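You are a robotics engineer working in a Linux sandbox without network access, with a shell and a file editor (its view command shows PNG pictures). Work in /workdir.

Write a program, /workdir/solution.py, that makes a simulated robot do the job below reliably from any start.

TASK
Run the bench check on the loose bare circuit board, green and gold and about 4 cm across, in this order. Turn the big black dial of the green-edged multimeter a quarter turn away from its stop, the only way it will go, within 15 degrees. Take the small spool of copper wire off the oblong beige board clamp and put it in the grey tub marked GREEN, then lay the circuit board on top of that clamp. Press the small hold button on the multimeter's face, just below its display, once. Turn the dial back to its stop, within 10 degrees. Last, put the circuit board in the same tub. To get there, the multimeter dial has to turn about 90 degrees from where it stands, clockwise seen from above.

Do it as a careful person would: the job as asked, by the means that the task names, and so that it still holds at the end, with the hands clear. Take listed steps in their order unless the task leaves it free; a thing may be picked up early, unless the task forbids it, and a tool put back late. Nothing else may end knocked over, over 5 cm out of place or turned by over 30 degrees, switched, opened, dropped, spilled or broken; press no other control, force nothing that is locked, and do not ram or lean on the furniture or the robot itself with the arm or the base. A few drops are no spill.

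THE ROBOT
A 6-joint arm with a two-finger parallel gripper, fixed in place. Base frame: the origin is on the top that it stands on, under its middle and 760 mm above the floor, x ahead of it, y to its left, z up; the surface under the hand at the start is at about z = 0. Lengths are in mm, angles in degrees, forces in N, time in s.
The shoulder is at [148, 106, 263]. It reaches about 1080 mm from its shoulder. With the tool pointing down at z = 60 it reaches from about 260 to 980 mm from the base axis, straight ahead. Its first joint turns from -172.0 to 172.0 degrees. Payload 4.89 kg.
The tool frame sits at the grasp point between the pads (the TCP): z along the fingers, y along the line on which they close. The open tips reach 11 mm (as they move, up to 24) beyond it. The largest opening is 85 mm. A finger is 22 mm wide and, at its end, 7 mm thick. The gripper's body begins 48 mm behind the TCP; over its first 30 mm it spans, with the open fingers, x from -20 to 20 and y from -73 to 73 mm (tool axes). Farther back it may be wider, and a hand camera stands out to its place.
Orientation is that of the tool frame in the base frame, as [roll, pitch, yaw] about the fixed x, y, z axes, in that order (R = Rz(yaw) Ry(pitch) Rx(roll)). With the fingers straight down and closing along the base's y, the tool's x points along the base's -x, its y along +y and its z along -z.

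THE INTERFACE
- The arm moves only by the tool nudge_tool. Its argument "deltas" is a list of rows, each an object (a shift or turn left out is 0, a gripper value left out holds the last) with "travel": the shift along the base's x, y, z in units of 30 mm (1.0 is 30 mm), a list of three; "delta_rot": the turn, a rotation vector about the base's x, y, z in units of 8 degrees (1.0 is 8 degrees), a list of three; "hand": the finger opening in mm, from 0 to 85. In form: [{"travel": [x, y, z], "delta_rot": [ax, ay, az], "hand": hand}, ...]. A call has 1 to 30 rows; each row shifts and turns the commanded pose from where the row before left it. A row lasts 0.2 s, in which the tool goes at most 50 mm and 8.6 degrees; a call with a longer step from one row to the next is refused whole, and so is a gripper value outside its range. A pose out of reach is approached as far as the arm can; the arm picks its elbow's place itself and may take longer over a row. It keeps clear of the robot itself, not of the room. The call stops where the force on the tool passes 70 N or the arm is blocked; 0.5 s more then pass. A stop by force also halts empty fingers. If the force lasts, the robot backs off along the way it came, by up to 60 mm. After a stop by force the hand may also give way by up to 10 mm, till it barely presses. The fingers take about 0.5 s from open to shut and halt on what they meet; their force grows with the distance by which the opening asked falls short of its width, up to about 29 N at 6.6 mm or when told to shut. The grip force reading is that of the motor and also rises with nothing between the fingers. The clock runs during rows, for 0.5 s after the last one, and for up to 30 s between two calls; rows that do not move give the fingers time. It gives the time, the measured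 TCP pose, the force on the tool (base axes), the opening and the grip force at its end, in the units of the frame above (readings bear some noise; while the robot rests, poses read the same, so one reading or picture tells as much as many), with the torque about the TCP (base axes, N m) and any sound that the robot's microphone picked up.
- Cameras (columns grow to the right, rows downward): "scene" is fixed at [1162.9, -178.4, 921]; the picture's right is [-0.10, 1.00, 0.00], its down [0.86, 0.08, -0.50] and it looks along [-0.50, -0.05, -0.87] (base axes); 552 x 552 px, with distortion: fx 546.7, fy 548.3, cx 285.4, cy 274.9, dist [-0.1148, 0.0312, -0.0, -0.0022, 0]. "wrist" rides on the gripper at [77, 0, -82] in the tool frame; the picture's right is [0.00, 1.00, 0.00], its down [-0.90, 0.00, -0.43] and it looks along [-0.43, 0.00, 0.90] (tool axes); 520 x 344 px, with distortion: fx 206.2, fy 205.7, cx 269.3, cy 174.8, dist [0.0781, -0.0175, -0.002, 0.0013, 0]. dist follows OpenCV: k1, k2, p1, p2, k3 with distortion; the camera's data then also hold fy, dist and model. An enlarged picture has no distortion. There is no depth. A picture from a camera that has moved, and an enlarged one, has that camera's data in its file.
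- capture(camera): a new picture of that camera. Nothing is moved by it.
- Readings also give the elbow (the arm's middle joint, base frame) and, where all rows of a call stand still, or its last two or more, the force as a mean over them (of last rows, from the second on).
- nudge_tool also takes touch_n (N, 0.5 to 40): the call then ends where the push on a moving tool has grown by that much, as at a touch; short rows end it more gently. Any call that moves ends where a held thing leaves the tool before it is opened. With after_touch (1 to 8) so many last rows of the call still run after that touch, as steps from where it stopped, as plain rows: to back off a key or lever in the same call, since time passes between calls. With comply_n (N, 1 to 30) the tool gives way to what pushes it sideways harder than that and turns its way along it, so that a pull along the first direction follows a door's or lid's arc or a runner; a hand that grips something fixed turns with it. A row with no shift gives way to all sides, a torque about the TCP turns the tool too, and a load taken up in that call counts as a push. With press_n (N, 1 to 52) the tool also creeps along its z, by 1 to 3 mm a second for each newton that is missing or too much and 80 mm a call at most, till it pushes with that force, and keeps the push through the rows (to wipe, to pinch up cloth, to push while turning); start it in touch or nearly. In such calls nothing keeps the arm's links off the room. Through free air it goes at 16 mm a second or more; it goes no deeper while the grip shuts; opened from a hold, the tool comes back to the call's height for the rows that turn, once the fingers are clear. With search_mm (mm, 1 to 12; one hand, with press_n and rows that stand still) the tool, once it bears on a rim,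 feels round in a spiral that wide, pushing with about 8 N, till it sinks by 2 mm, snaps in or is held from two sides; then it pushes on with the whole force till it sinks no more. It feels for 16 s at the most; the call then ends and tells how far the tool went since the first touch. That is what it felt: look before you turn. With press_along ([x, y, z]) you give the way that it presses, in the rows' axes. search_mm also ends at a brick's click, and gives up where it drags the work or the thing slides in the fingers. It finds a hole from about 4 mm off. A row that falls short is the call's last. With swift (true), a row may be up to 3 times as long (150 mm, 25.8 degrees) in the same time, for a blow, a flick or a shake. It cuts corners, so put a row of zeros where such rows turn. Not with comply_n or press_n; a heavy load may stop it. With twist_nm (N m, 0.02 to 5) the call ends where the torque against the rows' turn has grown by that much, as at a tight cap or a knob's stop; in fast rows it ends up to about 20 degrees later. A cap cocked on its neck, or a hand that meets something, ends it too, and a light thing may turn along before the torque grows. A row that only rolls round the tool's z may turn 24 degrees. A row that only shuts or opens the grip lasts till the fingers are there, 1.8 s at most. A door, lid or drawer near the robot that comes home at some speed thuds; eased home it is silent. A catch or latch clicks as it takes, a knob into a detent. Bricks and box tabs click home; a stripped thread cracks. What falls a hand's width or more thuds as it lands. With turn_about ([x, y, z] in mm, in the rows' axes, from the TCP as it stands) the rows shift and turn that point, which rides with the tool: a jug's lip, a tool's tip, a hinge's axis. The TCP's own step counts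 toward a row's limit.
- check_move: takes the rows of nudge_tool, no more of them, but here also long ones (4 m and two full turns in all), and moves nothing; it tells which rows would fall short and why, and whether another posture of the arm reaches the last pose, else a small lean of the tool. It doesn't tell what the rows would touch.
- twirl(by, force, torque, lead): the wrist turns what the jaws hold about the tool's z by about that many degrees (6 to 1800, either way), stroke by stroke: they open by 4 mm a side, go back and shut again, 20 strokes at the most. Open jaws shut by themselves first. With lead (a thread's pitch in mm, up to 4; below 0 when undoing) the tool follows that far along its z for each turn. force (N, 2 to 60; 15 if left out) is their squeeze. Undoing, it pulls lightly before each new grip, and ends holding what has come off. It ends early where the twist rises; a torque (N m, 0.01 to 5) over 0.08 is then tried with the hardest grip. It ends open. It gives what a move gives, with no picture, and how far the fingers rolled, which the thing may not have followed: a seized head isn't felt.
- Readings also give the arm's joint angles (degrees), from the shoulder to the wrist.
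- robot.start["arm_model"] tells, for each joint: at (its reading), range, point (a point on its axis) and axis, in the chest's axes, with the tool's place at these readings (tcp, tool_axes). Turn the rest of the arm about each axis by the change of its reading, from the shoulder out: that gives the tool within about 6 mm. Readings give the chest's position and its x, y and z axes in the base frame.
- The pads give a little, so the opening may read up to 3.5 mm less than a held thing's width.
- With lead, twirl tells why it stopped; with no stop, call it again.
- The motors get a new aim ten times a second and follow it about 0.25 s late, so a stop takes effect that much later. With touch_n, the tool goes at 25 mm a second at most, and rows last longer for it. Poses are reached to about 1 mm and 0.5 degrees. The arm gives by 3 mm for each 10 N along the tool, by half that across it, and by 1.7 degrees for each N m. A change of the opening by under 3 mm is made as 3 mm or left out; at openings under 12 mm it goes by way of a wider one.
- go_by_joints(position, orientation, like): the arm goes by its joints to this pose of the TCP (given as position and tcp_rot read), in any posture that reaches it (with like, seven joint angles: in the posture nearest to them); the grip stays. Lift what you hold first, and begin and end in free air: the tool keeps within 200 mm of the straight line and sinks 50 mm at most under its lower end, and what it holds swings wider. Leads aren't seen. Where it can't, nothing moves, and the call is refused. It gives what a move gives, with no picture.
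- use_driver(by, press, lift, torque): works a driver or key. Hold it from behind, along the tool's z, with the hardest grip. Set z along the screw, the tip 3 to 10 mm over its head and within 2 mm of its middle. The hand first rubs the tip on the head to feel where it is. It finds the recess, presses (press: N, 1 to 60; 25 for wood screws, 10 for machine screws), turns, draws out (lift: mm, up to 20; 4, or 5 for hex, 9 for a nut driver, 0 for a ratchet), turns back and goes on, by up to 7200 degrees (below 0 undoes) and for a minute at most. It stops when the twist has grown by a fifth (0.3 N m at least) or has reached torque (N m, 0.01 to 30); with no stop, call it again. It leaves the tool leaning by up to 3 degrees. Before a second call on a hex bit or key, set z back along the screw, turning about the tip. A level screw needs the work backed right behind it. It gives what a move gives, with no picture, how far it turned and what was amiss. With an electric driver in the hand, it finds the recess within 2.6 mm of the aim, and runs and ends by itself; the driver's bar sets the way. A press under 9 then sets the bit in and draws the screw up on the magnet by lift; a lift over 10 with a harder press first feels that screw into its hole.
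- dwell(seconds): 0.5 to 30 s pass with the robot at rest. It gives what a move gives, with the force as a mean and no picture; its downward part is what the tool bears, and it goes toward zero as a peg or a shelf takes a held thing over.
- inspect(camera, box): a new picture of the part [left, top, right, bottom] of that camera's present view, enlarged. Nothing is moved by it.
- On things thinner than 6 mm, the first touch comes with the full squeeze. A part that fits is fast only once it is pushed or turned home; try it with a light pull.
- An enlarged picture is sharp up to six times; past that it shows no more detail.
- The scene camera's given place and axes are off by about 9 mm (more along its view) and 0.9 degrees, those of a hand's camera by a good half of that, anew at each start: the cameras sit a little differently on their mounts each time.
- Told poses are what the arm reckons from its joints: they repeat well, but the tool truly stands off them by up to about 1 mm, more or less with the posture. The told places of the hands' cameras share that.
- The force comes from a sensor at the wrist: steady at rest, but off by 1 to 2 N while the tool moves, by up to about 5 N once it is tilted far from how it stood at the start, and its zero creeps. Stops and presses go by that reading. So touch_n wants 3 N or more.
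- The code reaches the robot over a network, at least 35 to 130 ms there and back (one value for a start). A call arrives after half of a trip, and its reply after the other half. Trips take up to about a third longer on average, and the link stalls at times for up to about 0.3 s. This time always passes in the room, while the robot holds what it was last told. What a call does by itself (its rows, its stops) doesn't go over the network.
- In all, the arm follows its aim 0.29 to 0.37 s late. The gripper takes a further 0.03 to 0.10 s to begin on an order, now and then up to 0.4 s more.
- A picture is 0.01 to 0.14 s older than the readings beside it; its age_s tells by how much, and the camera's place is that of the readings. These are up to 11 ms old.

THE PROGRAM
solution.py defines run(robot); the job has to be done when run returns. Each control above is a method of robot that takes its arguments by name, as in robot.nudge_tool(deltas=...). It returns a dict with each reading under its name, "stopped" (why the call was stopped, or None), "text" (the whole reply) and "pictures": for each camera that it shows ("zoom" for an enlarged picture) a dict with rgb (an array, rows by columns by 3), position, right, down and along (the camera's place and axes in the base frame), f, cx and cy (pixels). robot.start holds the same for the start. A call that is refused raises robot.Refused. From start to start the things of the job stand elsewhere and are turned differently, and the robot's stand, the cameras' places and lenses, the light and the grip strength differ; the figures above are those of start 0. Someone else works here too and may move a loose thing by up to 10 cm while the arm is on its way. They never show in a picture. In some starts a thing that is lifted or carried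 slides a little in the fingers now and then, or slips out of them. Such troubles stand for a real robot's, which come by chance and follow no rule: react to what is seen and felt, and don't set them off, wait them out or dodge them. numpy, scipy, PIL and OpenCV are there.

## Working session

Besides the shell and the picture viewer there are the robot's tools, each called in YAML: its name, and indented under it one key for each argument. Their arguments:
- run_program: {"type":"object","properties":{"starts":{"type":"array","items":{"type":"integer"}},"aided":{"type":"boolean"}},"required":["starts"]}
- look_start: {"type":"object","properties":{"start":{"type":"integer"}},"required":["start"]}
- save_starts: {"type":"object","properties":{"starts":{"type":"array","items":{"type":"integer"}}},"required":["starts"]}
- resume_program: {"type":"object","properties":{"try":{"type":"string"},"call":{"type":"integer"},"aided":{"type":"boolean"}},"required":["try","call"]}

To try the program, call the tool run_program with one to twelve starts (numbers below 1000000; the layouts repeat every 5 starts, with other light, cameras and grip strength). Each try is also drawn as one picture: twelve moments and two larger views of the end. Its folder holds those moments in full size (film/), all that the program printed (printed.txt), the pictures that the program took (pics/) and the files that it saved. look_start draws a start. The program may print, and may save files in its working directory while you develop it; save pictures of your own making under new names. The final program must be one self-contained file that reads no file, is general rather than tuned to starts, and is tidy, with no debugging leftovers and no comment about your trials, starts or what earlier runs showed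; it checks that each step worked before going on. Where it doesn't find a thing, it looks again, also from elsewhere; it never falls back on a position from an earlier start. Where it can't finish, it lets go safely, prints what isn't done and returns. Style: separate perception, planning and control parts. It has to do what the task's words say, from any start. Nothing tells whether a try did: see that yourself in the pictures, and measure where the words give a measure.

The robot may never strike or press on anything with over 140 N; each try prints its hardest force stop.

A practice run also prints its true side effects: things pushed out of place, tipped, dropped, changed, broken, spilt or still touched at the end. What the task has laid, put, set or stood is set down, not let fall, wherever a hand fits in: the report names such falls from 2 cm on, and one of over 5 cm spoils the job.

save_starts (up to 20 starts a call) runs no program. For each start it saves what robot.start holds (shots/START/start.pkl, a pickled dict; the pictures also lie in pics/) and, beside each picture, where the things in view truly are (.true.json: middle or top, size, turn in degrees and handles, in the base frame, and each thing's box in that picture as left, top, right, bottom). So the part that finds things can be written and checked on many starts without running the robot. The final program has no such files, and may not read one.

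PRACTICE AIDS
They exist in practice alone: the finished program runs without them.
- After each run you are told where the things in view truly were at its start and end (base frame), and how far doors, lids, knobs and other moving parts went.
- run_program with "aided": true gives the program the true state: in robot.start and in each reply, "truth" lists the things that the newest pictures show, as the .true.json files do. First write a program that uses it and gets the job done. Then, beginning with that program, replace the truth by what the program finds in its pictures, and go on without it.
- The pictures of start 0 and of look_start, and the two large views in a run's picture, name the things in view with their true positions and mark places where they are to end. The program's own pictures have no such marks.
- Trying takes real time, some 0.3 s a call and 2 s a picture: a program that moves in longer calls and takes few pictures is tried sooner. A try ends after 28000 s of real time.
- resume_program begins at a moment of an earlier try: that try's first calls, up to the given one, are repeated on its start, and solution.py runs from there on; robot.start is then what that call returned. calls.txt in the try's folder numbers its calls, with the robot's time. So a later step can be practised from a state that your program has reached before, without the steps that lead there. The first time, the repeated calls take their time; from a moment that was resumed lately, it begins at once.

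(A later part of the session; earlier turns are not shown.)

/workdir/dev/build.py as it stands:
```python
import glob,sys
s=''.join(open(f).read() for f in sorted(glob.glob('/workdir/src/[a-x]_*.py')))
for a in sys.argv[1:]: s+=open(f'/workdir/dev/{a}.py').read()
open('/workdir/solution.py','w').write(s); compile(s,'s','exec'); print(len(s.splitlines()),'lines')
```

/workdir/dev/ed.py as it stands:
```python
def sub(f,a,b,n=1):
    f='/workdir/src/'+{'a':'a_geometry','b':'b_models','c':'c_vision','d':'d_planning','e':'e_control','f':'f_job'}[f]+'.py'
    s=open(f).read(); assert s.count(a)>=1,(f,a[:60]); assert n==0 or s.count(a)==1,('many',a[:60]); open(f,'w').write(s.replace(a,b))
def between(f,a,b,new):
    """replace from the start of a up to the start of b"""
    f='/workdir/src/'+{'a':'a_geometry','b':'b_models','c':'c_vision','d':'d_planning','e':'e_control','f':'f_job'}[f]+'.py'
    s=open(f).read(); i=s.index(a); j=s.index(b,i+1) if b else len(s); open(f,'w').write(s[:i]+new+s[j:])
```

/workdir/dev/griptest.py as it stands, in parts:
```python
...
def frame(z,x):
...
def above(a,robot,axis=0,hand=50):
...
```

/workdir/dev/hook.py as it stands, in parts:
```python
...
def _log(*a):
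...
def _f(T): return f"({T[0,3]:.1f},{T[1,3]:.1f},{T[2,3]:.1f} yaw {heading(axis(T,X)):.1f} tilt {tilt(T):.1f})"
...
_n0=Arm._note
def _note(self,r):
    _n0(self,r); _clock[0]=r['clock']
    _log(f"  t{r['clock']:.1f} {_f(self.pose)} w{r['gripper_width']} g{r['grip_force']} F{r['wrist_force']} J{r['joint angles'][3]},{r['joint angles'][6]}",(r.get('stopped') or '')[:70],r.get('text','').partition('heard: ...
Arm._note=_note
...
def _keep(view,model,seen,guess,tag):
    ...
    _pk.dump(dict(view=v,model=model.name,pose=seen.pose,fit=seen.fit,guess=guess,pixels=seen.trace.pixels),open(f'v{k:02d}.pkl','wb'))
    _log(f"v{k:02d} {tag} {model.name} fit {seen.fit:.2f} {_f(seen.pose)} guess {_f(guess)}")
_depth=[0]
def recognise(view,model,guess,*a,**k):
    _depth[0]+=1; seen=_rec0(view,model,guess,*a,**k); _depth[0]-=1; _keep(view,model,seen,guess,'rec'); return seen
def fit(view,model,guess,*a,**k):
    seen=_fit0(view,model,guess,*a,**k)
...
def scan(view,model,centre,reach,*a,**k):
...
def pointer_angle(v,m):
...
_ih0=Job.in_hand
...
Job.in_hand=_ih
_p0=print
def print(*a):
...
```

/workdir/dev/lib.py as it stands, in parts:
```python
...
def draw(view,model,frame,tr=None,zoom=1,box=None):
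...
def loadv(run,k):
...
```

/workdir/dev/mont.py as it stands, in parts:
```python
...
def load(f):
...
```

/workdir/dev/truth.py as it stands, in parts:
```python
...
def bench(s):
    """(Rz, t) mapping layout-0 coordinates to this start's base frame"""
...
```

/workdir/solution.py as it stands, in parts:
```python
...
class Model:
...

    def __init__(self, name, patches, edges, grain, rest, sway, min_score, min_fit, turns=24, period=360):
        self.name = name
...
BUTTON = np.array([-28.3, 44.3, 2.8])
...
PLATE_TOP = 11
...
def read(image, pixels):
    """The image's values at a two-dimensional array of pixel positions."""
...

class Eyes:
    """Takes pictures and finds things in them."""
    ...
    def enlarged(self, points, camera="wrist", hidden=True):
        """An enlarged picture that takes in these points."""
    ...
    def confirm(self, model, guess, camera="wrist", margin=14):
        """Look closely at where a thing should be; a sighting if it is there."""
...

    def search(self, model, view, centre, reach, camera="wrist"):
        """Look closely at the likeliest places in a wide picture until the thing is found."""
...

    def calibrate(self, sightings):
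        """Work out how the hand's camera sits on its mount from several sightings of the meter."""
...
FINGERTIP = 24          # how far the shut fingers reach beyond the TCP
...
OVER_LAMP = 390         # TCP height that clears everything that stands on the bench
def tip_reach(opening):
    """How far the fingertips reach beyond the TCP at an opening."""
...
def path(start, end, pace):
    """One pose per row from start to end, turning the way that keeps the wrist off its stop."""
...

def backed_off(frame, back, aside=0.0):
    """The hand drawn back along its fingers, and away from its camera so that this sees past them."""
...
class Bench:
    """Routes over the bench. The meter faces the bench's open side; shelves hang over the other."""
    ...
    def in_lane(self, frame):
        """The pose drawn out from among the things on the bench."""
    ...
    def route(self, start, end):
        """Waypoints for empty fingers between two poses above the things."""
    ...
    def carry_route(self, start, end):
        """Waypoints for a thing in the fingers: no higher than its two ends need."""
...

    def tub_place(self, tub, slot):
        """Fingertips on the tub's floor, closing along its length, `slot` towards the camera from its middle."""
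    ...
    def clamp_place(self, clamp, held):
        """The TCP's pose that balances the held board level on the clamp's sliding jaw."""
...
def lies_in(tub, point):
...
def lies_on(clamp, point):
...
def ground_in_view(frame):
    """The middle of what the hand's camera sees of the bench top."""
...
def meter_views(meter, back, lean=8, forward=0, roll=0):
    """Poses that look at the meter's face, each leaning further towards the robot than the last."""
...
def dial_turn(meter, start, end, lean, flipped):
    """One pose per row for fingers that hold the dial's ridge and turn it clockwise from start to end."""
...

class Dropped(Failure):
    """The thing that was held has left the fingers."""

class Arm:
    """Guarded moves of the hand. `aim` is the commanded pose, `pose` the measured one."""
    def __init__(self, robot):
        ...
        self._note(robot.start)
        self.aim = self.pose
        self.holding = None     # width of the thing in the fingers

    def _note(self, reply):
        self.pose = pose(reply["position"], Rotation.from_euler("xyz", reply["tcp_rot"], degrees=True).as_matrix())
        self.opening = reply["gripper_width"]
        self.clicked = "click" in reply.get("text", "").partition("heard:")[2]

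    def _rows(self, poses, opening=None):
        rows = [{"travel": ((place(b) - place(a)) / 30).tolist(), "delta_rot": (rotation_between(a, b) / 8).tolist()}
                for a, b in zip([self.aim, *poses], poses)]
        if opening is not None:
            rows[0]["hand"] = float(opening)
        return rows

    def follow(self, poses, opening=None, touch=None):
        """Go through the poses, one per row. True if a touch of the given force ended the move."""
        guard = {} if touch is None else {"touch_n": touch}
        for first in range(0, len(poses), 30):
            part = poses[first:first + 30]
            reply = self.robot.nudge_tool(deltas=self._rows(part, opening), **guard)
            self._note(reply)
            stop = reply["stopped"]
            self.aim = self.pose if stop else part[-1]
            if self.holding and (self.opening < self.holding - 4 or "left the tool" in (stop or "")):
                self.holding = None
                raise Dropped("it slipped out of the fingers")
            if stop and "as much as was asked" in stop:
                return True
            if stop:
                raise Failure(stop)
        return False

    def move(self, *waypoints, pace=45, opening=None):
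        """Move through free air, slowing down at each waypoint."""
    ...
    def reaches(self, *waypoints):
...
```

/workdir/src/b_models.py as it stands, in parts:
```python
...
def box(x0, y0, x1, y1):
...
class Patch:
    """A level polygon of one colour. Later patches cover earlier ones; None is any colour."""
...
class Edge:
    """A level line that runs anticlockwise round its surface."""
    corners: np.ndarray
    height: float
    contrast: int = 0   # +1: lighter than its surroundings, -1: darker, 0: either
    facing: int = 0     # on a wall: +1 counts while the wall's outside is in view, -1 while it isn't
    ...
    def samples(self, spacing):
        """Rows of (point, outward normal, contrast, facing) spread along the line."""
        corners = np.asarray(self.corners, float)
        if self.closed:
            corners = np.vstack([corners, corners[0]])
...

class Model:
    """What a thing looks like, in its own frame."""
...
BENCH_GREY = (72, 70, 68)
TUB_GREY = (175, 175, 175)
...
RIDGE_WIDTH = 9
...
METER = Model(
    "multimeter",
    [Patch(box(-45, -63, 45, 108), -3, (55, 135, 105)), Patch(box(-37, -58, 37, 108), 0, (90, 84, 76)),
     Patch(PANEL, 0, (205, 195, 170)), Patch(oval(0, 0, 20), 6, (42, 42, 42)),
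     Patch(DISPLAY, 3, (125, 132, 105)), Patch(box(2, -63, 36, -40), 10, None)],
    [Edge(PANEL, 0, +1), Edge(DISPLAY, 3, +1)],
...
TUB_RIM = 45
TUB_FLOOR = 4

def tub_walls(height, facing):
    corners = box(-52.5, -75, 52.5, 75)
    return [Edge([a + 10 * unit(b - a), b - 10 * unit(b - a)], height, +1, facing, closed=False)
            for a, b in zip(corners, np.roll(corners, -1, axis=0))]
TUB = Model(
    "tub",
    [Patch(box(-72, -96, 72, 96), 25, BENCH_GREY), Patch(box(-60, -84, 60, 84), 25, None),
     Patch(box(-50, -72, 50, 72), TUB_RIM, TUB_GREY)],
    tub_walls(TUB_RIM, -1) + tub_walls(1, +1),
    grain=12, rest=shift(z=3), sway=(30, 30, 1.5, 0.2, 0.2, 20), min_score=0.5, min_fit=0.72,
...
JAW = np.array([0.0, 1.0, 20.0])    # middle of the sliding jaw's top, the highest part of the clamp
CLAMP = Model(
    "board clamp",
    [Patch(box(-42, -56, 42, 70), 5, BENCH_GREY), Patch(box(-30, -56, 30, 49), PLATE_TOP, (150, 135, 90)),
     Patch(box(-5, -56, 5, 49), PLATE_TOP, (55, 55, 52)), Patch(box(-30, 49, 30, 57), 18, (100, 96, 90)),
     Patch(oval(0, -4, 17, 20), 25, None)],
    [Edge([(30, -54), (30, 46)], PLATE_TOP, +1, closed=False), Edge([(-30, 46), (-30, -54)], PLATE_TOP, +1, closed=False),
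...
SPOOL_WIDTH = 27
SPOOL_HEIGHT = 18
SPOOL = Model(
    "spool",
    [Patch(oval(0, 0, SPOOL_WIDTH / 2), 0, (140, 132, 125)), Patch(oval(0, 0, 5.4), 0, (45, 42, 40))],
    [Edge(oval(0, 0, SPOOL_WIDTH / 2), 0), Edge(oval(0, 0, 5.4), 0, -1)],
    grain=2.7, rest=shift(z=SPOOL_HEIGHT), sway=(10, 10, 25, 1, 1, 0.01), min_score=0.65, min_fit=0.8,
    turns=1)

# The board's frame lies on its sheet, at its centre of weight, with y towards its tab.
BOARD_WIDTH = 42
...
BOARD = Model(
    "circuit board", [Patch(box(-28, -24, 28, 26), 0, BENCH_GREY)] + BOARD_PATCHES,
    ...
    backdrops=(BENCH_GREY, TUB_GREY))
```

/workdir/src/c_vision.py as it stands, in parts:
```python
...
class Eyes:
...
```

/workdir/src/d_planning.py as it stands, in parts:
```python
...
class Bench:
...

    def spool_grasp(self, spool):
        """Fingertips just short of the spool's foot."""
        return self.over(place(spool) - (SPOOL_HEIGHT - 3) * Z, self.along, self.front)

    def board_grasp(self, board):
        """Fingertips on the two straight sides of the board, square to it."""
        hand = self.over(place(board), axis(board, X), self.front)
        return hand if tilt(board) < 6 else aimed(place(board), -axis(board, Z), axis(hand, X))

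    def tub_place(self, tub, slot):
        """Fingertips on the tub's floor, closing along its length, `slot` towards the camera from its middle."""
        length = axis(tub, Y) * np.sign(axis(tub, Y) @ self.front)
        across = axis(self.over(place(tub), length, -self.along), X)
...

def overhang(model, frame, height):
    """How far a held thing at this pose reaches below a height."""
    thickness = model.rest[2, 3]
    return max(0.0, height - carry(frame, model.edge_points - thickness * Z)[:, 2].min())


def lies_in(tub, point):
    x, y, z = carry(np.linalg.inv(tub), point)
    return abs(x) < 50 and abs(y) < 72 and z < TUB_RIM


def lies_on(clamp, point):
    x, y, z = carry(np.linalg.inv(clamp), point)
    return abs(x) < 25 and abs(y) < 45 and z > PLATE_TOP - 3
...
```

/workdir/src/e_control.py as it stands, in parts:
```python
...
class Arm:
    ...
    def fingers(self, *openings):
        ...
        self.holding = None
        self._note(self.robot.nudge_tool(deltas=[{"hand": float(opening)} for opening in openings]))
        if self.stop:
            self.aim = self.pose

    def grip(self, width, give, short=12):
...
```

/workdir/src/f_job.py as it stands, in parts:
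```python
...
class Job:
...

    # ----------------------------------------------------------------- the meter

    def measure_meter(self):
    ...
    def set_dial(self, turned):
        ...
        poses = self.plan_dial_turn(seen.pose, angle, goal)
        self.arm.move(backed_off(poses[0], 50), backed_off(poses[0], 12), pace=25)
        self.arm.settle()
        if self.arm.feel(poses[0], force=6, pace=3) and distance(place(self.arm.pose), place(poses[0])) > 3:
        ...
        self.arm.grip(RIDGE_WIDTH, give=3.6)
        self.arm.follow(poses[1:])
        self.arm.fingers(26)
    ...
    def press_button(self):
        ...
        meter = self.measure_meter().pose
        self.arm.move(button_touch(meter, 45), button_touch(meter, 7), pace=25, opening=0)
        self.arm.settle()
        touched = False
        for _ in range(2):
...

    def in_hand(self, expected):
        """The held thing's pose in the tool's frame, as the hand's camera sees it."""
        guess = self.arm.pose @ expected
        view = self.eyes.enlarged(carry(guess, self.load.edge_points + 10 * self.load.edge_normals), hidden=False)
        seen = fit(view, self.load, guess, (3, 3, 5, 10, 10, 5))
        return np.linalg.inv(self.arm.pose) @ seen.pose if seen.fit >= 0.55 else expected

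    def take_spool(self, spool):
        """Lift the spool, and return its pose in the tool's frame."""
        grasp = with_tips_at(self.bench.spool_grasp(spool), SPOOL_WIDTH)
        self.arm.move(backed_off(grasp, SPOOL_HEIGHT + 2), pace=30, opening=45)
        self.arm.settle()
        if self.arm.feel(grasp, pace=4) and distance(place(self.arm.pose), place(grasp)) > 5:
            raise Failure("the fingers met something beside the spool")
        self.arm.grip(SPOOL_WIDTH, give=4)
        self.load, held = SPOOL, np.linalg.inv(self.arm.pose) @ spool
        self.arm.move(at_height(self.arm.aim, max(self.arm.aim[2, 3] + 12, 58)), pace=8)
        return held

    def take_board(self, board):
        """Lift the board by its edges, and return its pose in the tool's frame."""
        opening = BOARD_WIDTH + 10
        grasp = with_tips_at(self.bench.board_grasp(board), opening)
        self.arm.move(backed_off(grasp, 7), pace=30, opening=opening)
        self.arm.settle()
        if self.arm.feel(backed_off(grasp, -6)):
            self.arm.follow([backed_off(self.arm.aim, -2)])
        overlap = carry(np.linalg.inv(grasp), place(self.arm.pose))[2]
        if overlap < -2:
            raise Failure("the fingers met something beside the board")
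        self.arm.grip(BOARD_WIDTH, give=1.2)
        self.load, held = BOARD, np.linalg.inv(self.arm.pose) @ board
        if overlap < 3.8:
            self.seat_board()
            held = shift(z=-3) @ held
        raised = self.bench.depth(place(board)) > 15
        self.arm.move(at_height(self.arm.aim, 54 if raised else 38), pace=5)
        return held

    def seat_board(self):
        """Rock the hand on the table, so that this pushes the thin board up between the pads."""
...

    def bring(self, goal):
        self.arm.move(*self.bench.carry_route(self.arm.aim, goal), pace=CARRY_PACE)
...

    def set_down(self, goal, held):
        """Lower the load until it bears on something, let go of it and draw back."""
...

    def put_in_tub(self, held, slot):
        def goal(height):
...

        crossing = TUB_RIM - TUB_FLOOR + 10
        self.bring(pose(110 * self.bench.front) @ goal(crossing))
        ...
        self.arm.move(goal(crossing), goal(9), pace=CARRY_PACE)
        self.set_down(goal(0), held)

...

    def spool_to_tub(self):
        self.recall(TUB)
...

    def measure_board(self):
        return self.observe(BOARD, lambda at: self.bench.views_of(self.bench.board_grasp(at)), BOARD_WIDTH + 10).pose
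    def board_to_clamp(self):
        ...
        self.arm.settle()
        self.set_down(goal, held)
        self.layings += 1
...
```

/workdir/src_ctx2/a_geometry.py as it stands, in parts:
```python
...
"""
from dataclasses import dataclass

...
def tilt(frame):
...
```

View /workdir/pics/a.png

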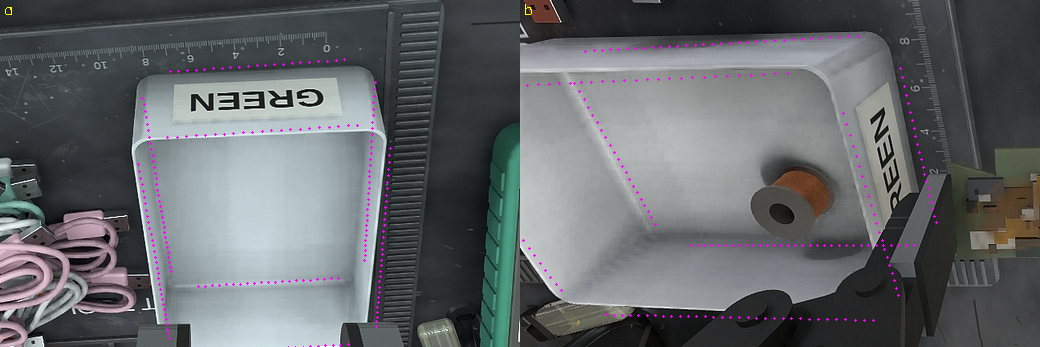

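```bash
cd /workdir/dev; python3 - <<'EOF'
from ed import *
sub('b','''def tub_walls(height, facing):
    corners = box(-52.5, -75, 52.5, 75)
''','''def tub_walls(half_width, half_length, height, facing):
    corners = box(-half_width, -half_length, half_width, half_length)
''')
sub('b','tub_walls(TUB_RIM, -1) + tub_walls(1, +1)','tub_walls(52.5, 75, TUB_RIM, -1) + tub_walls(52, 70.5, 1, +1)')
sub('b','''# The board's frame lies on its sheet''','''# Lying on its side, the spool has its frame in its middle, with x along its axis.
WINDING = 11.5


def winding_end(side):
    angles = side * np.radians(np.linspace(-50, 50, 9))
    return Edge(np.column_stack([np.full(9, side * 7.2), WINDING * np.sin(angles)]), WINDING * np.cos(angles), closed=False)


TOPPLED_SPOOL = Model(
    "spool on its side",
    [Patch(box(-18, -21, 18, 21), 0, BENCH_GREY), Patch(box(-9, -14, 9, 14), 0, None),
     Patch(box(-12, -9, 12, 9), 9, (100, 96, 92)), Patch(box(-6, -9, 6, 9), 9, (185, 110, 68))],
    [Edge([(-6, -WINDING), (6, -WINDING)], 0, closed=False), Edge([(6, WINDING), (-6, WINDING)], 0, closed=False),
     winding_end(+1), winding_end(-1)],
    grain=3, rest=shift(z=SPOOL_WIDTH / 2), sway=(10, 10, 4, 0.01, 3, 20), min_score=0.6, min_fit=0.4,
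    turns=12, period=180, backdrops=(BENCH_GREY, TUB_GREY))

# The board's frame lies on its sheet''')
between('b','''        corners = np.asarray(self.corners, float)
''','class Model','''        corners = np.column_stack([self.corners, np.broadcast_to(self.height, len(self.corners))]).astype(float)
        if self.closed:
            corners = np.vstack([corners, corners[0]])
        rows = []
        for corner, side in zip(corners, np.diff(corners, axis=0)):
            count = max(1, int(np.linalg.norm(side) / spacing))
            for share in (np.arange(count) + 1) / (count + 1):
                rows.append([*(corner + share * side), *unit(np.cross(side, Z)), self.contrast, self.facing])
        return rows


''')
sub('b','''    """A level line that runs anticlockwise round its surface."""
    corners: np.ndarray
    height: float
''','''    """A line that runs anticlockwise round its surface, seen from above."""
    corners: np.ndarray
    height: object      # one for the whole line, or one for each corner
''')

# planning
between('d','    def spool_grasp','    def board_grasp','''    def spool_grasp(self, spool):
        """Fingertips just short of the upright spool's foot. Near the robot the wrist leans away from it."""
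        foot = place(spool) - (SPOOL_HEIGHT - 3) * Z
        lean = np.clip((NEAREST - 5 - radius(foot)) / 3, 0, 28)
        closing = np.cross(outward(foot), Z) if lean else self.along
        return tipped(self.over(foot + PAD_HALF * np.sin(np.radians(lean)) * Z, closing, self.front), -lean)

    def toppled_spool_grasp(self, spool):
        """Fingertips on the two faces of a spool that lies on its side."""
        return self.over(place(spool) - 7 * Z, axis(spool, X), self.front)

''')
between('d','def overhang','def lies_in','''def overhang(model, frame, height):
    """How far a held thing at this pose reaches below a height."""
    if model is TOPPLED_SPOOL:
        return max(0.0, height - (frame[2, 3] - SPOOL_WIDTH / 2 - 1))
    return max(0.0, height - carry(frame, model.edge_points - model.rest[2, 3] * Z)[:, 2].min())


def resting(model, frame, height):
    """The pose in which a thing let go of here comes to rest on a surface at this height."""
    return pose(level(place(frame)) + height * Z) @ turn(Z, heading(axis(frame, X))) @ model.rest


''')

# job
between('f','''        self.arm.move(backed_off(poses[0], 50), backed_off(poses[0], 12), pace=25)
''','''        self.arm.follow(poses[1:])''','''        self.hover(METER, seen.pose, backed_off(poses[0], 50), 26)
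        self.creep(backed_off(poses[0], 12), "above the dial", pace=5)
        self.arm.settle()
        self.creep(poses[0], "above the dial")
        self.arm.grip(RIDGE_WIDTH, give=3.6)
''')
sub('f','''    # ----------------------------------------------------------------- the meter
''','''    def hover(self, model, expected, hand, opening):
        """Bring the hand close to a thing and take a last look. Returns the thing's small shift since it was seen."""
        self.arm.move(hand, pace=30, opening=opening)
        found = self.eyes.at_hand(model, expected)
        if found is None or distance(level(place(found)), level(place(expected))) > 4:
            raise Failure(f"the {model.name} has moved")
        return pose(level(place(found) - place(expected)))

    def creep(self, goal, where, pace=3, leeway=3):
        """Go a last stretch on which the fingers should touch nothing."""
        if self.arm.feel(goal, force=6, pace=pace) and distance(place(self.arm.pose), place(goal)) > leeway:
            raise Failure(f"the fingers met something {where}")

    # ----------------------------------------------------------------- the meter
''')
sub('f','''        self.arm.move(button_touch(meter, 45), button_touch(meter, 7), pace=25, opening=0)
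        self.arm.settle()
''','''        self.hover(METER, meter, button_touch(meter, 45), 0)
        self.creep(button_touch(meter, 7), "above the button", pace=5)
        self.arm.settle()
''')
between('f','    def in_hand','    def bring','''    def in_hand(self, expected):
        """The held thing's pose in the tool's frame, as the hand's camera sees it."""
        found = self.eyes.at_hand(self.load, self.arm.pose @ expected)
        return expected if found is None else np.linalg.inv(self.arm.pose) @ found

    def take_spool(self, model, spool):
        """Lift the spool, upright or on its side, and return its pose in the tool's frame."""
        width, opening = (SPOOL_WIDTH, 43) if model is SPOOL else (SPOOL_HEIGHT, 36)
        grasp = with_tips_at(self.spool_grasp(model, spool), width)
        correction = self.hover(model, spool, backed_off(grasp, 26), opening)
        self.arm.move(correction @ backed_off(grasp, 22))
        self.arm.settle()
        self.creep(correction @ grasp, "beside the spool", pace=4, leeway=6)
        self.arm.grip(width, give=4)
        self.load, held = model, np.linalg.inv(self.arm.pose) @ correction @ spool
        self.arm.move(at_height(self.arm.aim, max(self.arm.aim[2, 3] + 12, 58)), pace=8)
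        return held

    def take_board(self, board):
        """Lift the board by its edges, and return its pose in the tool's frame."""
        opening = BOARD_WIDTH + 6
        grasp = with_tips_at(self.bench.board_grasp(board), opening)
        correction = self.hover(BOARD, board, backed_off(grasp, 10), opening)
        board, grasp = correction @ board, correction @ grasp
        self.arm.move(backed_off(grasp, 6))
        self.arm.settle()
        grounded = self.arm.feel(backed_off(grasp, -7))
        overlap = carry(np.linalg.inv(grasp), place(self.arm.pose))[2]
        if overlap < -2.5:
            raise Failure("the fingers met something beside the board")
        self.load, held = BOARD, np.linalg.inv(self.arm.pose) @ board
        if grounded and overlap < 4.5:
            self.seat_board(board)
            held = shift(z=-2.5) @ held
        self.arm.grip(BOARD_WIDTH, give=1.2)
        raised = self.bench.depth(place(board)) > 15
        self.arm.move(at_height(self.arm.aim, max(self.arm.pose[2, 3] + 12, 54 if raised else 38)), pace=5)
        return held

    def seat_board(self, board):
        """Work a board that lies flat up between the pads.

        The tips are pressed on the table, or they would ride over the thin edge. Then the hand rocks
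        with a light grip, and each time the table pushes one overhanging end of the board further in.
        """
        touch = self.arm.aim
        self.arm.follow([backed_off(touch, -8)])
        self.arm.grip(BOARD_WIDTH, give=1.2, short=3)
        upright = backed_off(touch, -2)
        self.arm.follow([upright])
        side = -np.sign(axis(upright, X) @ axis(board, Y))
        for angle in (10, 15, 20, 25, 25):
            self.arm.follow(rocking(upright, side, min(angle, self.bench.rock_angle(upright, side)), 3))
            side = -side

''')
between('f','    def set_down','    def put_in_tub','''    def set_down(self, goal, held, height):
        """Lower the load until it bears on a surface at about this height, let go of it and draw back."""
        if not self.arm.feel(shift(z=-12) @ goal, force=3.5, pace=1.2):
            raise Failure("there is nothing under the load")
        self.known[self.load], self.load = resting(self.load, self.arm.pose @ held, height), None
        self.arm.fingers(self.arm.opening + 10)
        self.arm.move(shift(z=12) @ self.arm.aim, shift(z=60) @ self.arm.aim, pace=12)

''')
sub('f','crossing = TUB_RIM - TUB_FLOOR + 10','crossing = TUB_RIM - TUB_FLOOR + 7')
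sub('f','        self.set_down(goal(0), held)','        self.set_down(goal(0), held, self.known[TUB][2, 3] + TUB_FLOOR)')
sub('f','        self.set_down(goal, held)','        self.set_down(goal, held, carry(clamp, JAW)[2])')
between('f','    def spool_to_tub','    def measure_board','''    def spool_grasp(self, model, spool):
        return self.bench.spool_grasp(spool) if model is SPOOL else self.bench.toppled_spool_grasp(spool)

    def spool_to_tub(self):
        self.recall(TUB)
        model, seen = self.observe(
            (SPOOL, TOPPLED_SPOOL), lambda model, at: self.bench.views_of(self.spool_grasp(model, at)), opening=43)
        if self.is_in_tub(place(seen.pose)):
            return True
        if CLAMP not in self.known:
            clamp = self.eyes.search(CLAMP, self.eyes.wide(), level(place(seen.pose)), 40)
            if clamp:
                self.known[CLAMP] = clamp.pose
        self.put_in_tub(self.take_spool(model, seen.pose), SPOOL_SLOT)
        return False

''')
EOF
```

```text
(no output)
```

```bash
cd /workdir/dev; python3 - <<'EOF'
from ed import *
between('c','class Eyes:','    def __init__','''class Thing:
    """One of the job's things: the ways it can lie, and how and where it was last seen or left."""

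    def __init__(self, *models):
        self.models, self.model, self.pose = models, models[0], None
        self.name = self.model.name
        self.handled = False    # only then can it have fallen over

    def ways(self):
        return sorted(self.models, key=lambda model: model is not self.model) if self.handled else [self.model]


class Eyes:
    """Takes pictures and finds things in them."""

''')
between('c','    def search(self','    def calibrate','''    def search(self, thing, view, centre, reach, camera="wrist"):
        """Look closely at the likeliest places in a wide picture until the thing is found."""
        for model in thing.ways():
            for score, guess in scan(view, model, centre, reach, model.grain * 2 / 3, model.yaws, keep=3):
                seen = self.confirm(model, guess, camera) if score >= model.min_score else None
                if seen:
                    thing.model, thing.pose = model, seen.pose
                    return seen
        return None

    def find_again(self, thing):
        """Find a thing where it was, or near there if it has fallen or someone has moved it."""
        expected, thing.pose = thing.pose, None
        seen = self.confirm(thing.model, expected)
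        if seen:
            thing.pose = seen.pose
        return seen or self.search(thing, self.wide(), level(place(expected)), 150)

''')
sub('d','''def backed_off(''','''def within_limits(poses):
    """The poses after the first, with more put in wherever a step is too long for one row."""
    rows = []
    for a, b in zip(poses, poses[1:]):
        travel, rotation = place(b) - place(a), rotation_between(a, b)
        count = int(max(np.linalg.norm(travel) / 48, np.linalg.norm(rotation) / 8.2)) + 1
        for share in np.arange(1, count + 1) / count:
            rows.append(pose(place(a) + share * travel, axis(offset([0, 0, 0, *(share * rotation)]), a[:3, :3])))
    return rows


def backed_off(''')
sub('d','''    def tub_place(''','''    def board_push(self, board):
        """The edge of the shut fingertips on the board's middle, and the way to slide it to an easier place."""
        middle, shortfall = place(board), NEAREST - radius(place(board))
        lean = 8 + np.clip(shortfall / 3.5, 0, 24)
        hand = tipped(self.over(middle, np.cross(outward(middle), Z), self.front), -lean)
        edge = shift(x=-PAD_HALF * np.sign(-axis(hand, X)[2]), z=-FINGERTIP)
        return hand @ edge, (shortfall + 15) * outward(middle) if shortfall > 0 else 35 * self.front

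    def tub_place(''')
between('e','    def _note','    def _rows','''    def _note(self, reply):
        self.pose = pose(reply["position"], Rotation.from_euler("xyz", reply["tcp_rot"], degrees=True).as_matrix())
        self.opening = reply["gripper_width"]
        self.stop = reply.get("stopped")
        self.clicked = "click" in reply.get("text", "").partition("heard:")[2]

    def _nudge(self, rows, **guard):
        try:
            self._note(self.robot.nudge_tool(deltas=rows, **guard))
        except self.robot.Refused as refusal:
            raise Failure(f"a move was refused: {refusal}") from refusal
        if self.stop:
            self.aim = self.pose

''')
between('e','        guard = {}','    def move','''        guard = {} if touch is None else {"touch_n": touch}
        poses = within_limits([self.aim, *poses])
        for first in range(0, len(poses), 30):
            part = poses[first:first + 30]
            rows, self.aim = self._rows(part, opening), part[-1]
            self._nudge(rows, **guard)
            if self.holding and (self.opening < self.holding - 4 or "left the tool" in (self.stop or "")):
                self.holding = None
                raise Failure("the load slipped out of the fingers")
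            if self.stop and "as much as was asked" in self.stop:
                return True
            if self.stop:
                raise Failure(self.stop)
        return False

''')
sub('e','''        self._note(self.robot.nudge_tool(deltas=[{"hand": float(opening)} for opening in openings]))
        if self.stop:
            self.aim = self.pose
''','''        self._nudge([{"hand": float(opening)} for opening in openings])
''')
between('e','class Dropped','class Arm','')
sub('e','''            raise Failure(f"a move was refused: {refusal}") from refusal''','''            self.aim = self.pose
            raise Failure(f"a move was refused: {refusal}") from refusal''')
EOF
cat > /workdir/src/f_job.py <<'EOF'
# ======================================================================= the job

SPOOL_SLOT, BOARD_SLOT = -24, 20    # side by side across the tub
CARRY_PACE = 22


class Job:
    """The steps of the bench check. Each looks first, and returns True once it sees its work done."""

    def __init__(self, robot):
        self.arm = Arm(robot)
        self.eyes = Eyes(robot, self.arm)
        self.bench = None
        self.meter, self.tub, self.clamp = Thing(METER), Thing(TUB), Thing(CLAMP)
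        self.spool, self.board = Thing(SPOOL, TOPPLED_SPOOL), Thing(BOARD)
        self.load = None        # the loose thing in the fingers
        self.held = None        # its pose in the tool's frame
        self.dial_stop = None
        self.pressed = False
        self.missed_grasps = 0
        self.layings = 0

    # ------------------------------------------------------------ finding things

    def travel(self, goal, opening=None):
        self.arm.move(*self.bench.route(self.arm.aim, goal), opening=opening)

    def reachable(self, options):
        """The first of these poses that the arm can travel to."""
        for goal in options:
            if self.arm.reaches(*self.bench.route(self.arm.aim, strained(goal))):
                return goal
        return None

    def locate(self, wanted):
        """A thing's pose. If it isn't known, look over the bench for it and for whatever else is missing."""
        stations = self.bench.stations() if wanted.pose is None else []
        things = dict.fromkeys((wanted, self.tub, self.spool, self.board))
        while stations and any(thing.pose is None for thing in things):
            station = stations.pop(np.argmin([distance(place(frame), place(self.arm.aim)) for frame in stations]))
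            self.travel(station, opening=20)
            view = self.eyes.wide()
            for thing in things:
                if thing.pose is None:
                    self.eyes.search(thing, view, ground_in_view(station), 330)
        if wanted.pose is None:
            raise Failure(f"the {wanted.name} is nowhere to be seen")
        return wanted.pose

    def observe(self, thing, viewpoints, opening):
        """Go and measure a thing from close by, following it if it has been moved."""
        for _ in range(4):
            expected, model = self.locate(thing), thing.model
            viewpoint = self.reachable(viewpoints())
            if viewpoint is None:
                raise Failure(f"the {thing.name} is out of reach")
            self.travel(viewpoint, opening)
            seen = self.eyes.find_again(thing)
            if seen and thing.model is model and distance(place(seen.pose), place(expected)) < 20:
                return seen
        raise Failure(f"the {thing.name} could not be measured")

    def spot_meter(self):
        """Get a rough pose of the meter, from the fixed camera or else from the hand's."""
        seen = self.eyes.search(self.meter, self.eyes.wide("scene"), 250 * X, 1050, "scene")
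        for swing in (0, 90, -180):
            if seen:
                break
            self.rise(0 * X)
            self.arm.move(self.arm.aim @ turn(Z, swing), opening=20)
            seen = self.eyes.search(self.meter, self.eyes.wide(), level(place(self.arm.aim)), 750)
        if seen is None:
            raise Failure("the multimeter is nowhere to be seen")
        self.meter.pose = resting(METER, seen.pose, 0)

    def rise(self, drift):
        """Feel the way up from wherever the hand starts, to above the lamp."""
        start = self.arm.aim
        if start[2, 3] < OVER_LAMP - 2 and self.arm.feel(pose(drift) @ at_height(start, OVER_LAMP), force=8, pace=5):
            self.arm.feel(pose(3 * drift) @ start, force=8, pace=5)

    def get_bearings(self):
        """Find the meter and with it the bench's open side, and calibrate the hand's camera on it."""
        if self.bench is None:
            self.spot_meter()
            self.bench = Bench(self.meter.pose)
            if self.bench.depth(place(self.arm.aim)) > 30:
                self.rise(25 * self.bench.front)
        sightings = [self.observe(self.meter, lambda: meter_views(self.meter.pose, back=160, lean=16), opening=26)]
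        for lean, forward, roll in ((8, 0, -55), (32, -5, 80), (8, 22, 165), (8, 22, -150), (32, -5, 0)):
            views = meter_views(self.meter.pose, 100, lean, forward, roll)
            view = self.reachable(views) if len(sightings) < 4 else None
            if view is not None:
                self.travel(view)
                seen = self.eyes.confirm(METER, self.meter.pose)
                sightings += [seen] if seen else []
        if len(sightings) < 3:
            raise Failure("too few views of the multimeter")
        meter, miss = self.eyes.calibrate(sightings)
        if miss > 1.0:
            raise Failure("the views of the multimeter disagree")
        self.meter.pose, self.bench = meter, Bench(meter)
        return True

    def hover(self, thing, hand, opening):
        """Bring the hand close to a thing and take a last look. Returns the small shift that this shows."""
        self.arm.move(hand, pace=30, opening=opening)
        found = self.eyes.at_hand(thing.model, thing.pose)
        if found is None or distance(level(place(found)), level(place(thing.pose))) > 4:
            raise Failure(f"the {thing.name} has moved")
        return pose(level(place(found) - place(thing.pose)))

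    def creep(self, goal, where, pace=3, leeway=3):
        """Go a last stretch on which the fingers should touch nothing."""
        if self.arm.feel(goal, force=6, pace=pace) and distance(place(self.arm.pose), place(goal)) > leeway:
            raise Failure(f"the fingers met something {where}")

    # ----------------------------------------------------------------- the meter

    def measure_meter(self):
        return self.observe(self.meter, lambda: meter_views(self.meter.pose, back=85), opening=26).pose

    def set_dial(self, turned):
        """Bring the dial to so many degrees clockwise from its stop."""
        meter = self.measure_meter()
        angle = pointer_angle(self.eyes.enlarged(carry(meter, 30 * np.vstack([np.eye(3), -np.eye(3)]))), meter)
        if angle is None:
            raise Failure("the dial's pointer can't be read")
        if self.dial_stop is None:
            self.dial_stop = angle
        goal = self.dial_stop + turned
        if abs(angle - goal) < 5:
            return True
        poses = self.plan_dial_turn(meter, angle, goal)
        self.hover(self.meter, backed_off(poses[0], 50), 26)
        self.creep(backed_off(poses[0], 12), "above the dial", pace=5)
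        self.arm.settle()
        self.creep(poses[0], "above the dial")
        self.arm.grip(RIDGE_WIDTH, give=3.6)
        self.arm.follow(poses[1:])
        self.arm.fingers(26)
        self.arm.move(backed_off(self.arm.aim, 50), pace=20)
        return False

    def plan_dial_turn(self, meter, start, end):
        """The turn with the least lean that the arm reaches with a little to spare."""
        for lean in (0, 3, 6, 9, 13):
            for flipped in (False, True):
                poses = dial_turn(meter, start, end, lean, flipped)
                if min(map(roll_margin, poses)) > 18 and self.arm.reaches(*map(strained, poses[::4] + poses[-1:])):
                    return poses
        raise Failure("the dial is out of reach")

    def press_button(self):
        if self.pressed:
            return True
        meter = self.measure_meter()
        self.hover(self.meter, button_touch(meter, 45), 0)
        self.creep(button_touch(meter, 7), "above the button", pace=5)
        self.arm.settle()
        touched = False
        for _ in range(2):
            if not self.pressed:
                touched |= self.arm.feel(button_touch(meter, -8), force=6, pace=1)
                self.pressed = self.arm.clicked
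        self.arm.move(button_touch(meter, 45), pace=15)
        if touched and not self.pressed:
            # Without a click, a push on a button that was where it was sought still counts as the one press.
            self.pressed = distance(carry(self.measure_meter(), BUTTON), carry(meter, BUTTON)) < 3
        return self.pressed

    # -------------------------------------------------------------- picking things up

    def take_hold(self, thing, frame):
        self.load, self.held, thing.handled = thing, np.linalg.inv(self.arm.pose) @ frame, True

    def look_in_hand(self):
        """Measure how the load sits in the fingers: it may have slid."""
        found = self.eyes.at_hand(self.load.model, self.arm.pose @ self.held)
        if found is not None:
            self.held = np.linalg.inv(self.arm.pose) @ found

    def spool_grasp(self):
        """The pose of the fingertips on the spool, upright or on its side, and its width between them."""
        if self.spool.model is SPOOL:
            return self.bench.spool_grasp(self.spool.pose), SPOOL_WIDTH
        return self.bench.toppled_spool_grasp(self.spool.pose), SPOOL_HEIGHT

    def take_spool(self):
        tips, width = self.spool_grasp()
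        grasp = with_tips_at(tips, width)
        correction = self.hover(self.spool, backed_off(grasp, 28), width + 16)
        self.arm.move(correction @ backed_off(grasp, 24))
        self.arm.settle()
        self.creep(correction @ grasp, "beside the spool", pace=4, leeway=6)
        self.take_hold(self.spool, correction @ self.spool.pose)
        self.arm.grip(width, give=4)
        self.arm.move(at_height(self.arm.aim, max(self.arm.aim[2, 3] + 12, 58)), pace=8)

    def take_board(self):
        """Lift the board by its two straight edges."""
        opening = BOARD_WIDTH + 6
        grasp = with_tips_at(self.bench.board_grasp(self.board.pose), opening)
        correction = self.hover(self.board, backed_off(grasp, 10), opening)
        board, grasp = correction @ self.board.pose, correction @ grasp
        self.missed_grasps += 1
        self.arm.move(backed_off(grasp, 6))
        self.arm.settle()
        grounded = self.arm.feel(backed_off(grasp, -7))
        overlap = carry(np.linalg.inv(grasp), place(self.arm.pose))[2]
        if overlap < -2.5:
            raise Failure("the fingers met something beside the board")
        self.take_hold(self.board, board)
        if grounded and overlap < 4.5:
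            self.seat_board(board)
        self.arm.grip(BOARD_WIDTH, give=1.2)
        raised = self.bench.depth(place(board)) > 15
        self.arm.move(at_height(self.arm.aim, max(self.arm.pose[2, 3] + 12, 54 if raised else 38)), pace=5)
        self.missed_grasps = 0

    def seat_board(self, board):
        """Work a board that lies flat up between the pads.

        The tips are pressed on the table, or they would ride over the thin edge. Then the hand rocks
        with a light grip, and each time the table pushes one overhanging end of the board further in.
        """
        touch = self.arm.aim
        self.arm.follow([backed_off(touch, -8)])
        self.arm.grip(BOARD_WIDTH, give=1.2, short=3)
        upright = backed_off(touch, -2)
        self.arm.follow([upright])
        side = -np.sign(axis(upright, X) @ axis(board, Y))
        for angle in (10, 15, 20, 25, 25):
            self.arm.follow(rocking(upright, side, min(angle, self.bench.rock_angle(upright, side)), 3))
            side = -side
        self.held = pose((0, 0, tip_reach(BOARD_WIDTH) - 4), self.held[:3, :3])

    def slide_board(self):
        """Slide the board with a fingertip out of a place where it can't be grasped."""
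        push, way = self.bench.board_push(self.board.pose)
        self.arm.move(shift(z=15) @ push, pace=30, opening=0)
        if self.arm.feel(shift(z=-5) @ push):
            pressing = shift(z=-2) @ self.arm.aim
            self.arm.follow([pressing] + path(pressing, pose(way) @ pressing, 6))
            self.board.pose = pose(way) @ self.board.pose
        self.arm.move(shift(z=50) @ self.arm.aim, pace=15)
        self.missed_grasps = 0

    def pick_board(self):
        """True with the board in the fingers, False if it had to be slid first."""
        lies_low = self.board.pose[2, 3] < PLATE_TOP - 3
        if lies_low and (radius(place(self.board.pose)) < NEAREST - 5 or self.missed_grasps >= 3):
            self.slide_board()
            return False
        self.take_board()
        return True

    # ------------------------------------------------------------ putting things down

    def bring(self, goal, target):
        """Carry the load to a pose near its target, and check both target and load from there."""
        self.arm.move(*self.bench.carry_route(self.arm.aim, goal), pace=CARRY_PACE)
        if not self.eyes.find_again(target):
            raise Failure(f"the {target.name} is not where it was")
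        self.look_in_hand()

    def release(self, height):
        """Let go of the load, which bears on a surface at about this height, and draw back."""
        self.load.pose, self.load = resting(self.load.model, self.arm.pose @ self.held, height), None
        self.arm.fingers(min(85, self.arm.opening + 10))
        self.arm.move(shift(z=12) @ self.arm.aim, shift(z=60) @ self.arm.aim, pace=12)

    def set_down(self, goal, height):
        if not self.arm.feel(shift(z=-12) @ goal, force=3.5, pace=1.2):
            raise Failure("there is nothing under the load")
        self.release(height)

    def put_in_tub(self, slot):
        def goal(height):
            tips = self.bench.tub_place(self.tub.pose, slot)
            frame = with_tips_at(tips, self.arm.opening) @ shift(x=-self.held[0, 3])
            return shift(z=height + overhang(self.load.model, frame @ self.held, place(tips)[2])) @ frame

        crossing = TUB_RIM - TUB_FLOOR + 7
        self.bring(pose(110 * self.bench.front) @ goal(crossing), self.tub)
        self.arm.move(at_height(self.arm.aim, goal(crossing)[2, 3]), goal(crossing), goal(9), pace=CARRY_PACE)
        self.set_down(goal(0), self.tub.pose[2, 3] + TUB_FLOOR)

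    def is_in_tub(self, thing):
        """Whether a thing that was just seen lies in the tub as that stands now."""
        if distance(place(thing.pose), place(self.tub.pose)) > 150:
            return False
        seen = self.eyes.confirm(TUB, self.tub.pose)
        return lies_in(seen.pose if seen else self.tub.pose, place(thing.pose))

    # ------------------------------------------------------------------ the steps

    def spool_to_tub(self):
        self.locate(self.tub)
        self.observe(self.spool, lambda: self.bench.views_of(self.spool_grasp()[0]), opening=43)
        if self.is_in_tub(self.spool):
            return True
        if self.clamp.pose is None:
            self.eyes.search(self.clamp, self.eyes.wide(), level(place(self.spool.pose)), 40)
        self.take_spool()
        self.put_in_tub(SPOOL_SLOT)
        return False

    def measure_board(self):
        self.observe(self.board, lambda: self.bench.views_of(self.bench.board_grasp(self.board.pose)), opening=52)

    def board_to_clamp(self):
        self.locate(self.clamp)
        self.measure_board()
        if lies_on(self.clamp.pose, place(self.board.pose)) and (tilt(self.board.pose) < 8 or self.layings > 2):
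            return True
        if self.pick_board():
            self.bring(shift(z=13) @ self.bench.clamp_place(self.clamp.pose, self.held), self.clamp)
            goal = self.bench.clamp_place(self.clamp.pose, self.held)
            self.arm.move(shift(z=13) @ goal, shift(z=5) @ goal, pace=10)
            self.arm.settle()
            self.layings += 1
            self.set_down(goal, carry(self.clamp.pose, JAW)[2])
        return False

    def board_to_tub(self):
        self.locate(self.tub)
        self.measure_board()
        if self.is_in_tub(self.board):
            return True
        if self.pick_board():
            self.put_in_tub(BOARD_SLOT)
        return False

    # --------------------------------------------------------------- the sequence

    def let_go(self):
        """After trouble: set down whatever is held, note where it is and lift the hand clear."""
        if self.load and self.arm.holding:
            with suppress(Failure):
                self.arm.move(self.bench.in_lane(self.arm.aim), pace=CARRY_PACE)
        if self.load and self.arm.holding:
            with suppress(Failure):
                self.arm.feel(at_height(self.arm.aim, 10), pace=2)
        with suppress(Failure):
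            if self.load:
                self.release(0)
            elif self.arm.holding or self.arm.aim[2, 3] < 110:
                self.arm.fingers(min(85, self.arm.opening + 14 * bool(self.arm.holding)))
                self.arm.move(backed_off(self.arm.aim, 60), pace=15)

    def complete(self, name, step):
        """Repeat a step until it sees its work done."""
        for _ in range(12):
            try:
                if step():
                    return True
            except Failure as trouble:
                print(f"Trouble in '{name}': {trouble}")
                self.let_go()
        return False

    def run(self):
        """Do the steps in order, and return the names of those that are not done."""
        steps = [("find the multimeter", self.get_bearings),
                 ("turn the dial a quarter turn", lambda: self.set_dial(90)),
                 ("put the spool in the tub", self.spool_to_tub),
                 ("lay the board on the clamp", self.board_to_clamp),
                 ("press the hold button", self.press_button),
                 ("turn the dial back", lambda: self.set_dial(0)),
                 ("put the board in the tub", self.board_to_tub)]
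        while steps and self.complete(*steps[0]):
            print(f"Done: {steps.pop(0)[0]}")
        if self.bench:
            with suppress(Failure):
                self.arm.move(at_height(self.bench.in_lane(self.arm.aim), max(200, self.arm.aim[2, 3])))
        return [name for name, _ in steps]


def run(robot):
    undone = Job(robot).run()
    print("Not done: " + "; ".join(undone) if undone else "The bench check is done.")
EOF
cd /workdir; sed -i 's/^from dataclasses import dataclass/from contextlib import suppress\nfrom dataclasses import dataclass/' src/a_geometry.py
python3 - <<'EOF'
s=open('/workdir/dev/hook.py').read()
i=s.index('_ih0='); j=s.index('_p0=print')
s=s[:i]+'''_ih0=Job.look_in_hand
def _ih(self,*a,**k):
    _ih0(self,*a,**k); h=self.held; _log('HELD',self.load.name,_f(h),'normal',np.round(axis(h,Z),3))
Job.look_in_hand=_ih
'''+s[j:]
i=s.index('def fit('); j=s.index('_scan0=')
s=s[:i]+'''_bf0=best_fit
def best_fit(view,model,guesses,*a,**k):
    seen=_bf0(view,model,guesses,*a,**k)
    if not _depth[0]: _keep(view,model,seen,guesses[0],'fit')
    return seen
'''+s[j:]
s=s.replace('fit {seen.fit:.2f} {_f','fit {seen.fit:.2f} col {seen.colour:.2f} {_f').replace("r.get('text','').partition('heard:')[2][:40]","r.get('text','').partition('heard:')[2].split('\\n')[0][:40]")
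open('/workdir/dev/hook.py','w').write(s)
EOF
python3 dev/build.py hook; python3 -m pyflakes solution.py 2>&1 | head; cd dev; python3 - <<'EOF'
from lib import *
d=loadv('016_start2',12); v=d['view']
print(len(TOPPLED_SPOOL.spots),len(TOPPLED_SPOOL.edge_points))
g=resting(TOPPLED_SPOOL,d['guess'],0)
s=recognise(v,TOPPLED_SPOOL,g,14); print(s.fit,s.colour,place(s.pose),heading(axis(s.pose,X)))
print([(round(a,2),np.round(place(b))) for a,b in scan(v,TOPPLED_SPOOL,level(place(g)),20,2,TOPPLED_SPOOL.yaws,3)])
cv2.imwrite('/workdir/pics/a.png',draw(v,TOPPLED_SPOOL,s.pose,s.trace))
EOF
```

```text
1375 lines
python3.13: No module named pyflakes
144 56
0.8571428571428571 0.6760513782501221 [ 246.74938602 -183.08662986   14.6940952 ] 68.43061439118465
[(np.float64(0.8), array([ 248., -186.,   14.])), (np.float64(0.45), array([ 250., -214.,   14.])), (np.float64(0.1), array([ 266., -214.,   14.]))]
```

View /workdir/pics/a.png

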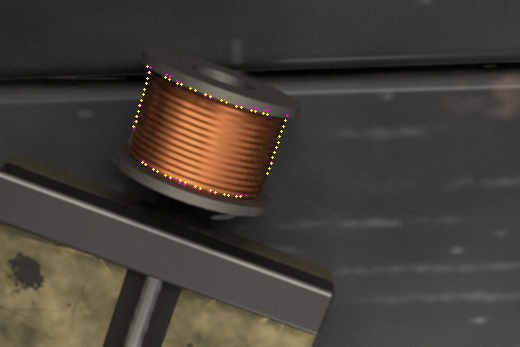

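```bash
cd /workdir/dev; python3 - <<'EOF'
from ed import *
sub('d','''    def toppled_spool_grasp(self, spool):
        """Fingertips on the two faces of a spool that lies on its side."""
        return self.over(place(spool) - 7 * Z, axis(spool, X), self.front)
''','''    def toppled_spool_grasp(self, spool, by_faces):
        """Fingertips on the two faces of a spool that lies on its side, or else on its rims."""
        return self.over(place(spool) - 7 * Z, axis(spool, X if by_faces else Y), self.front)
''')
sub('f','''        return self.bench.toppled_spool_grasp(self.spool.pose), SPOOL_HEIGHT
''','''        by_faces = self.missed_grasps % 2 == 0
        return self.bench.toppled_spool_grasp(self.spool.pose, by_faces), SPOOL_HEIGHT if by_faces else SPOOL_WIDTH
''')
sub('f','''        self.arm.move(correction @ backed_off(grasp, 24))
''','''        self.missed_grasps += 1
        self.arm.move(correction @ backed_off(grasp, 24))
''')
sub('f','''max(self.arm.aim[2, 3] + 12, 58)), pace=8)
''','''max(self.arm.aim[2, 3] + 12, 58)), pace=8)
        self.missed_grasps = 0
''')
sub('b','min_score=0.6, min_fit=0.4,','min_score=0.6, min_fit=0.6,')
EOF
cd ..
python3 dev/build.py hook
```

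```text
1378 lines
```

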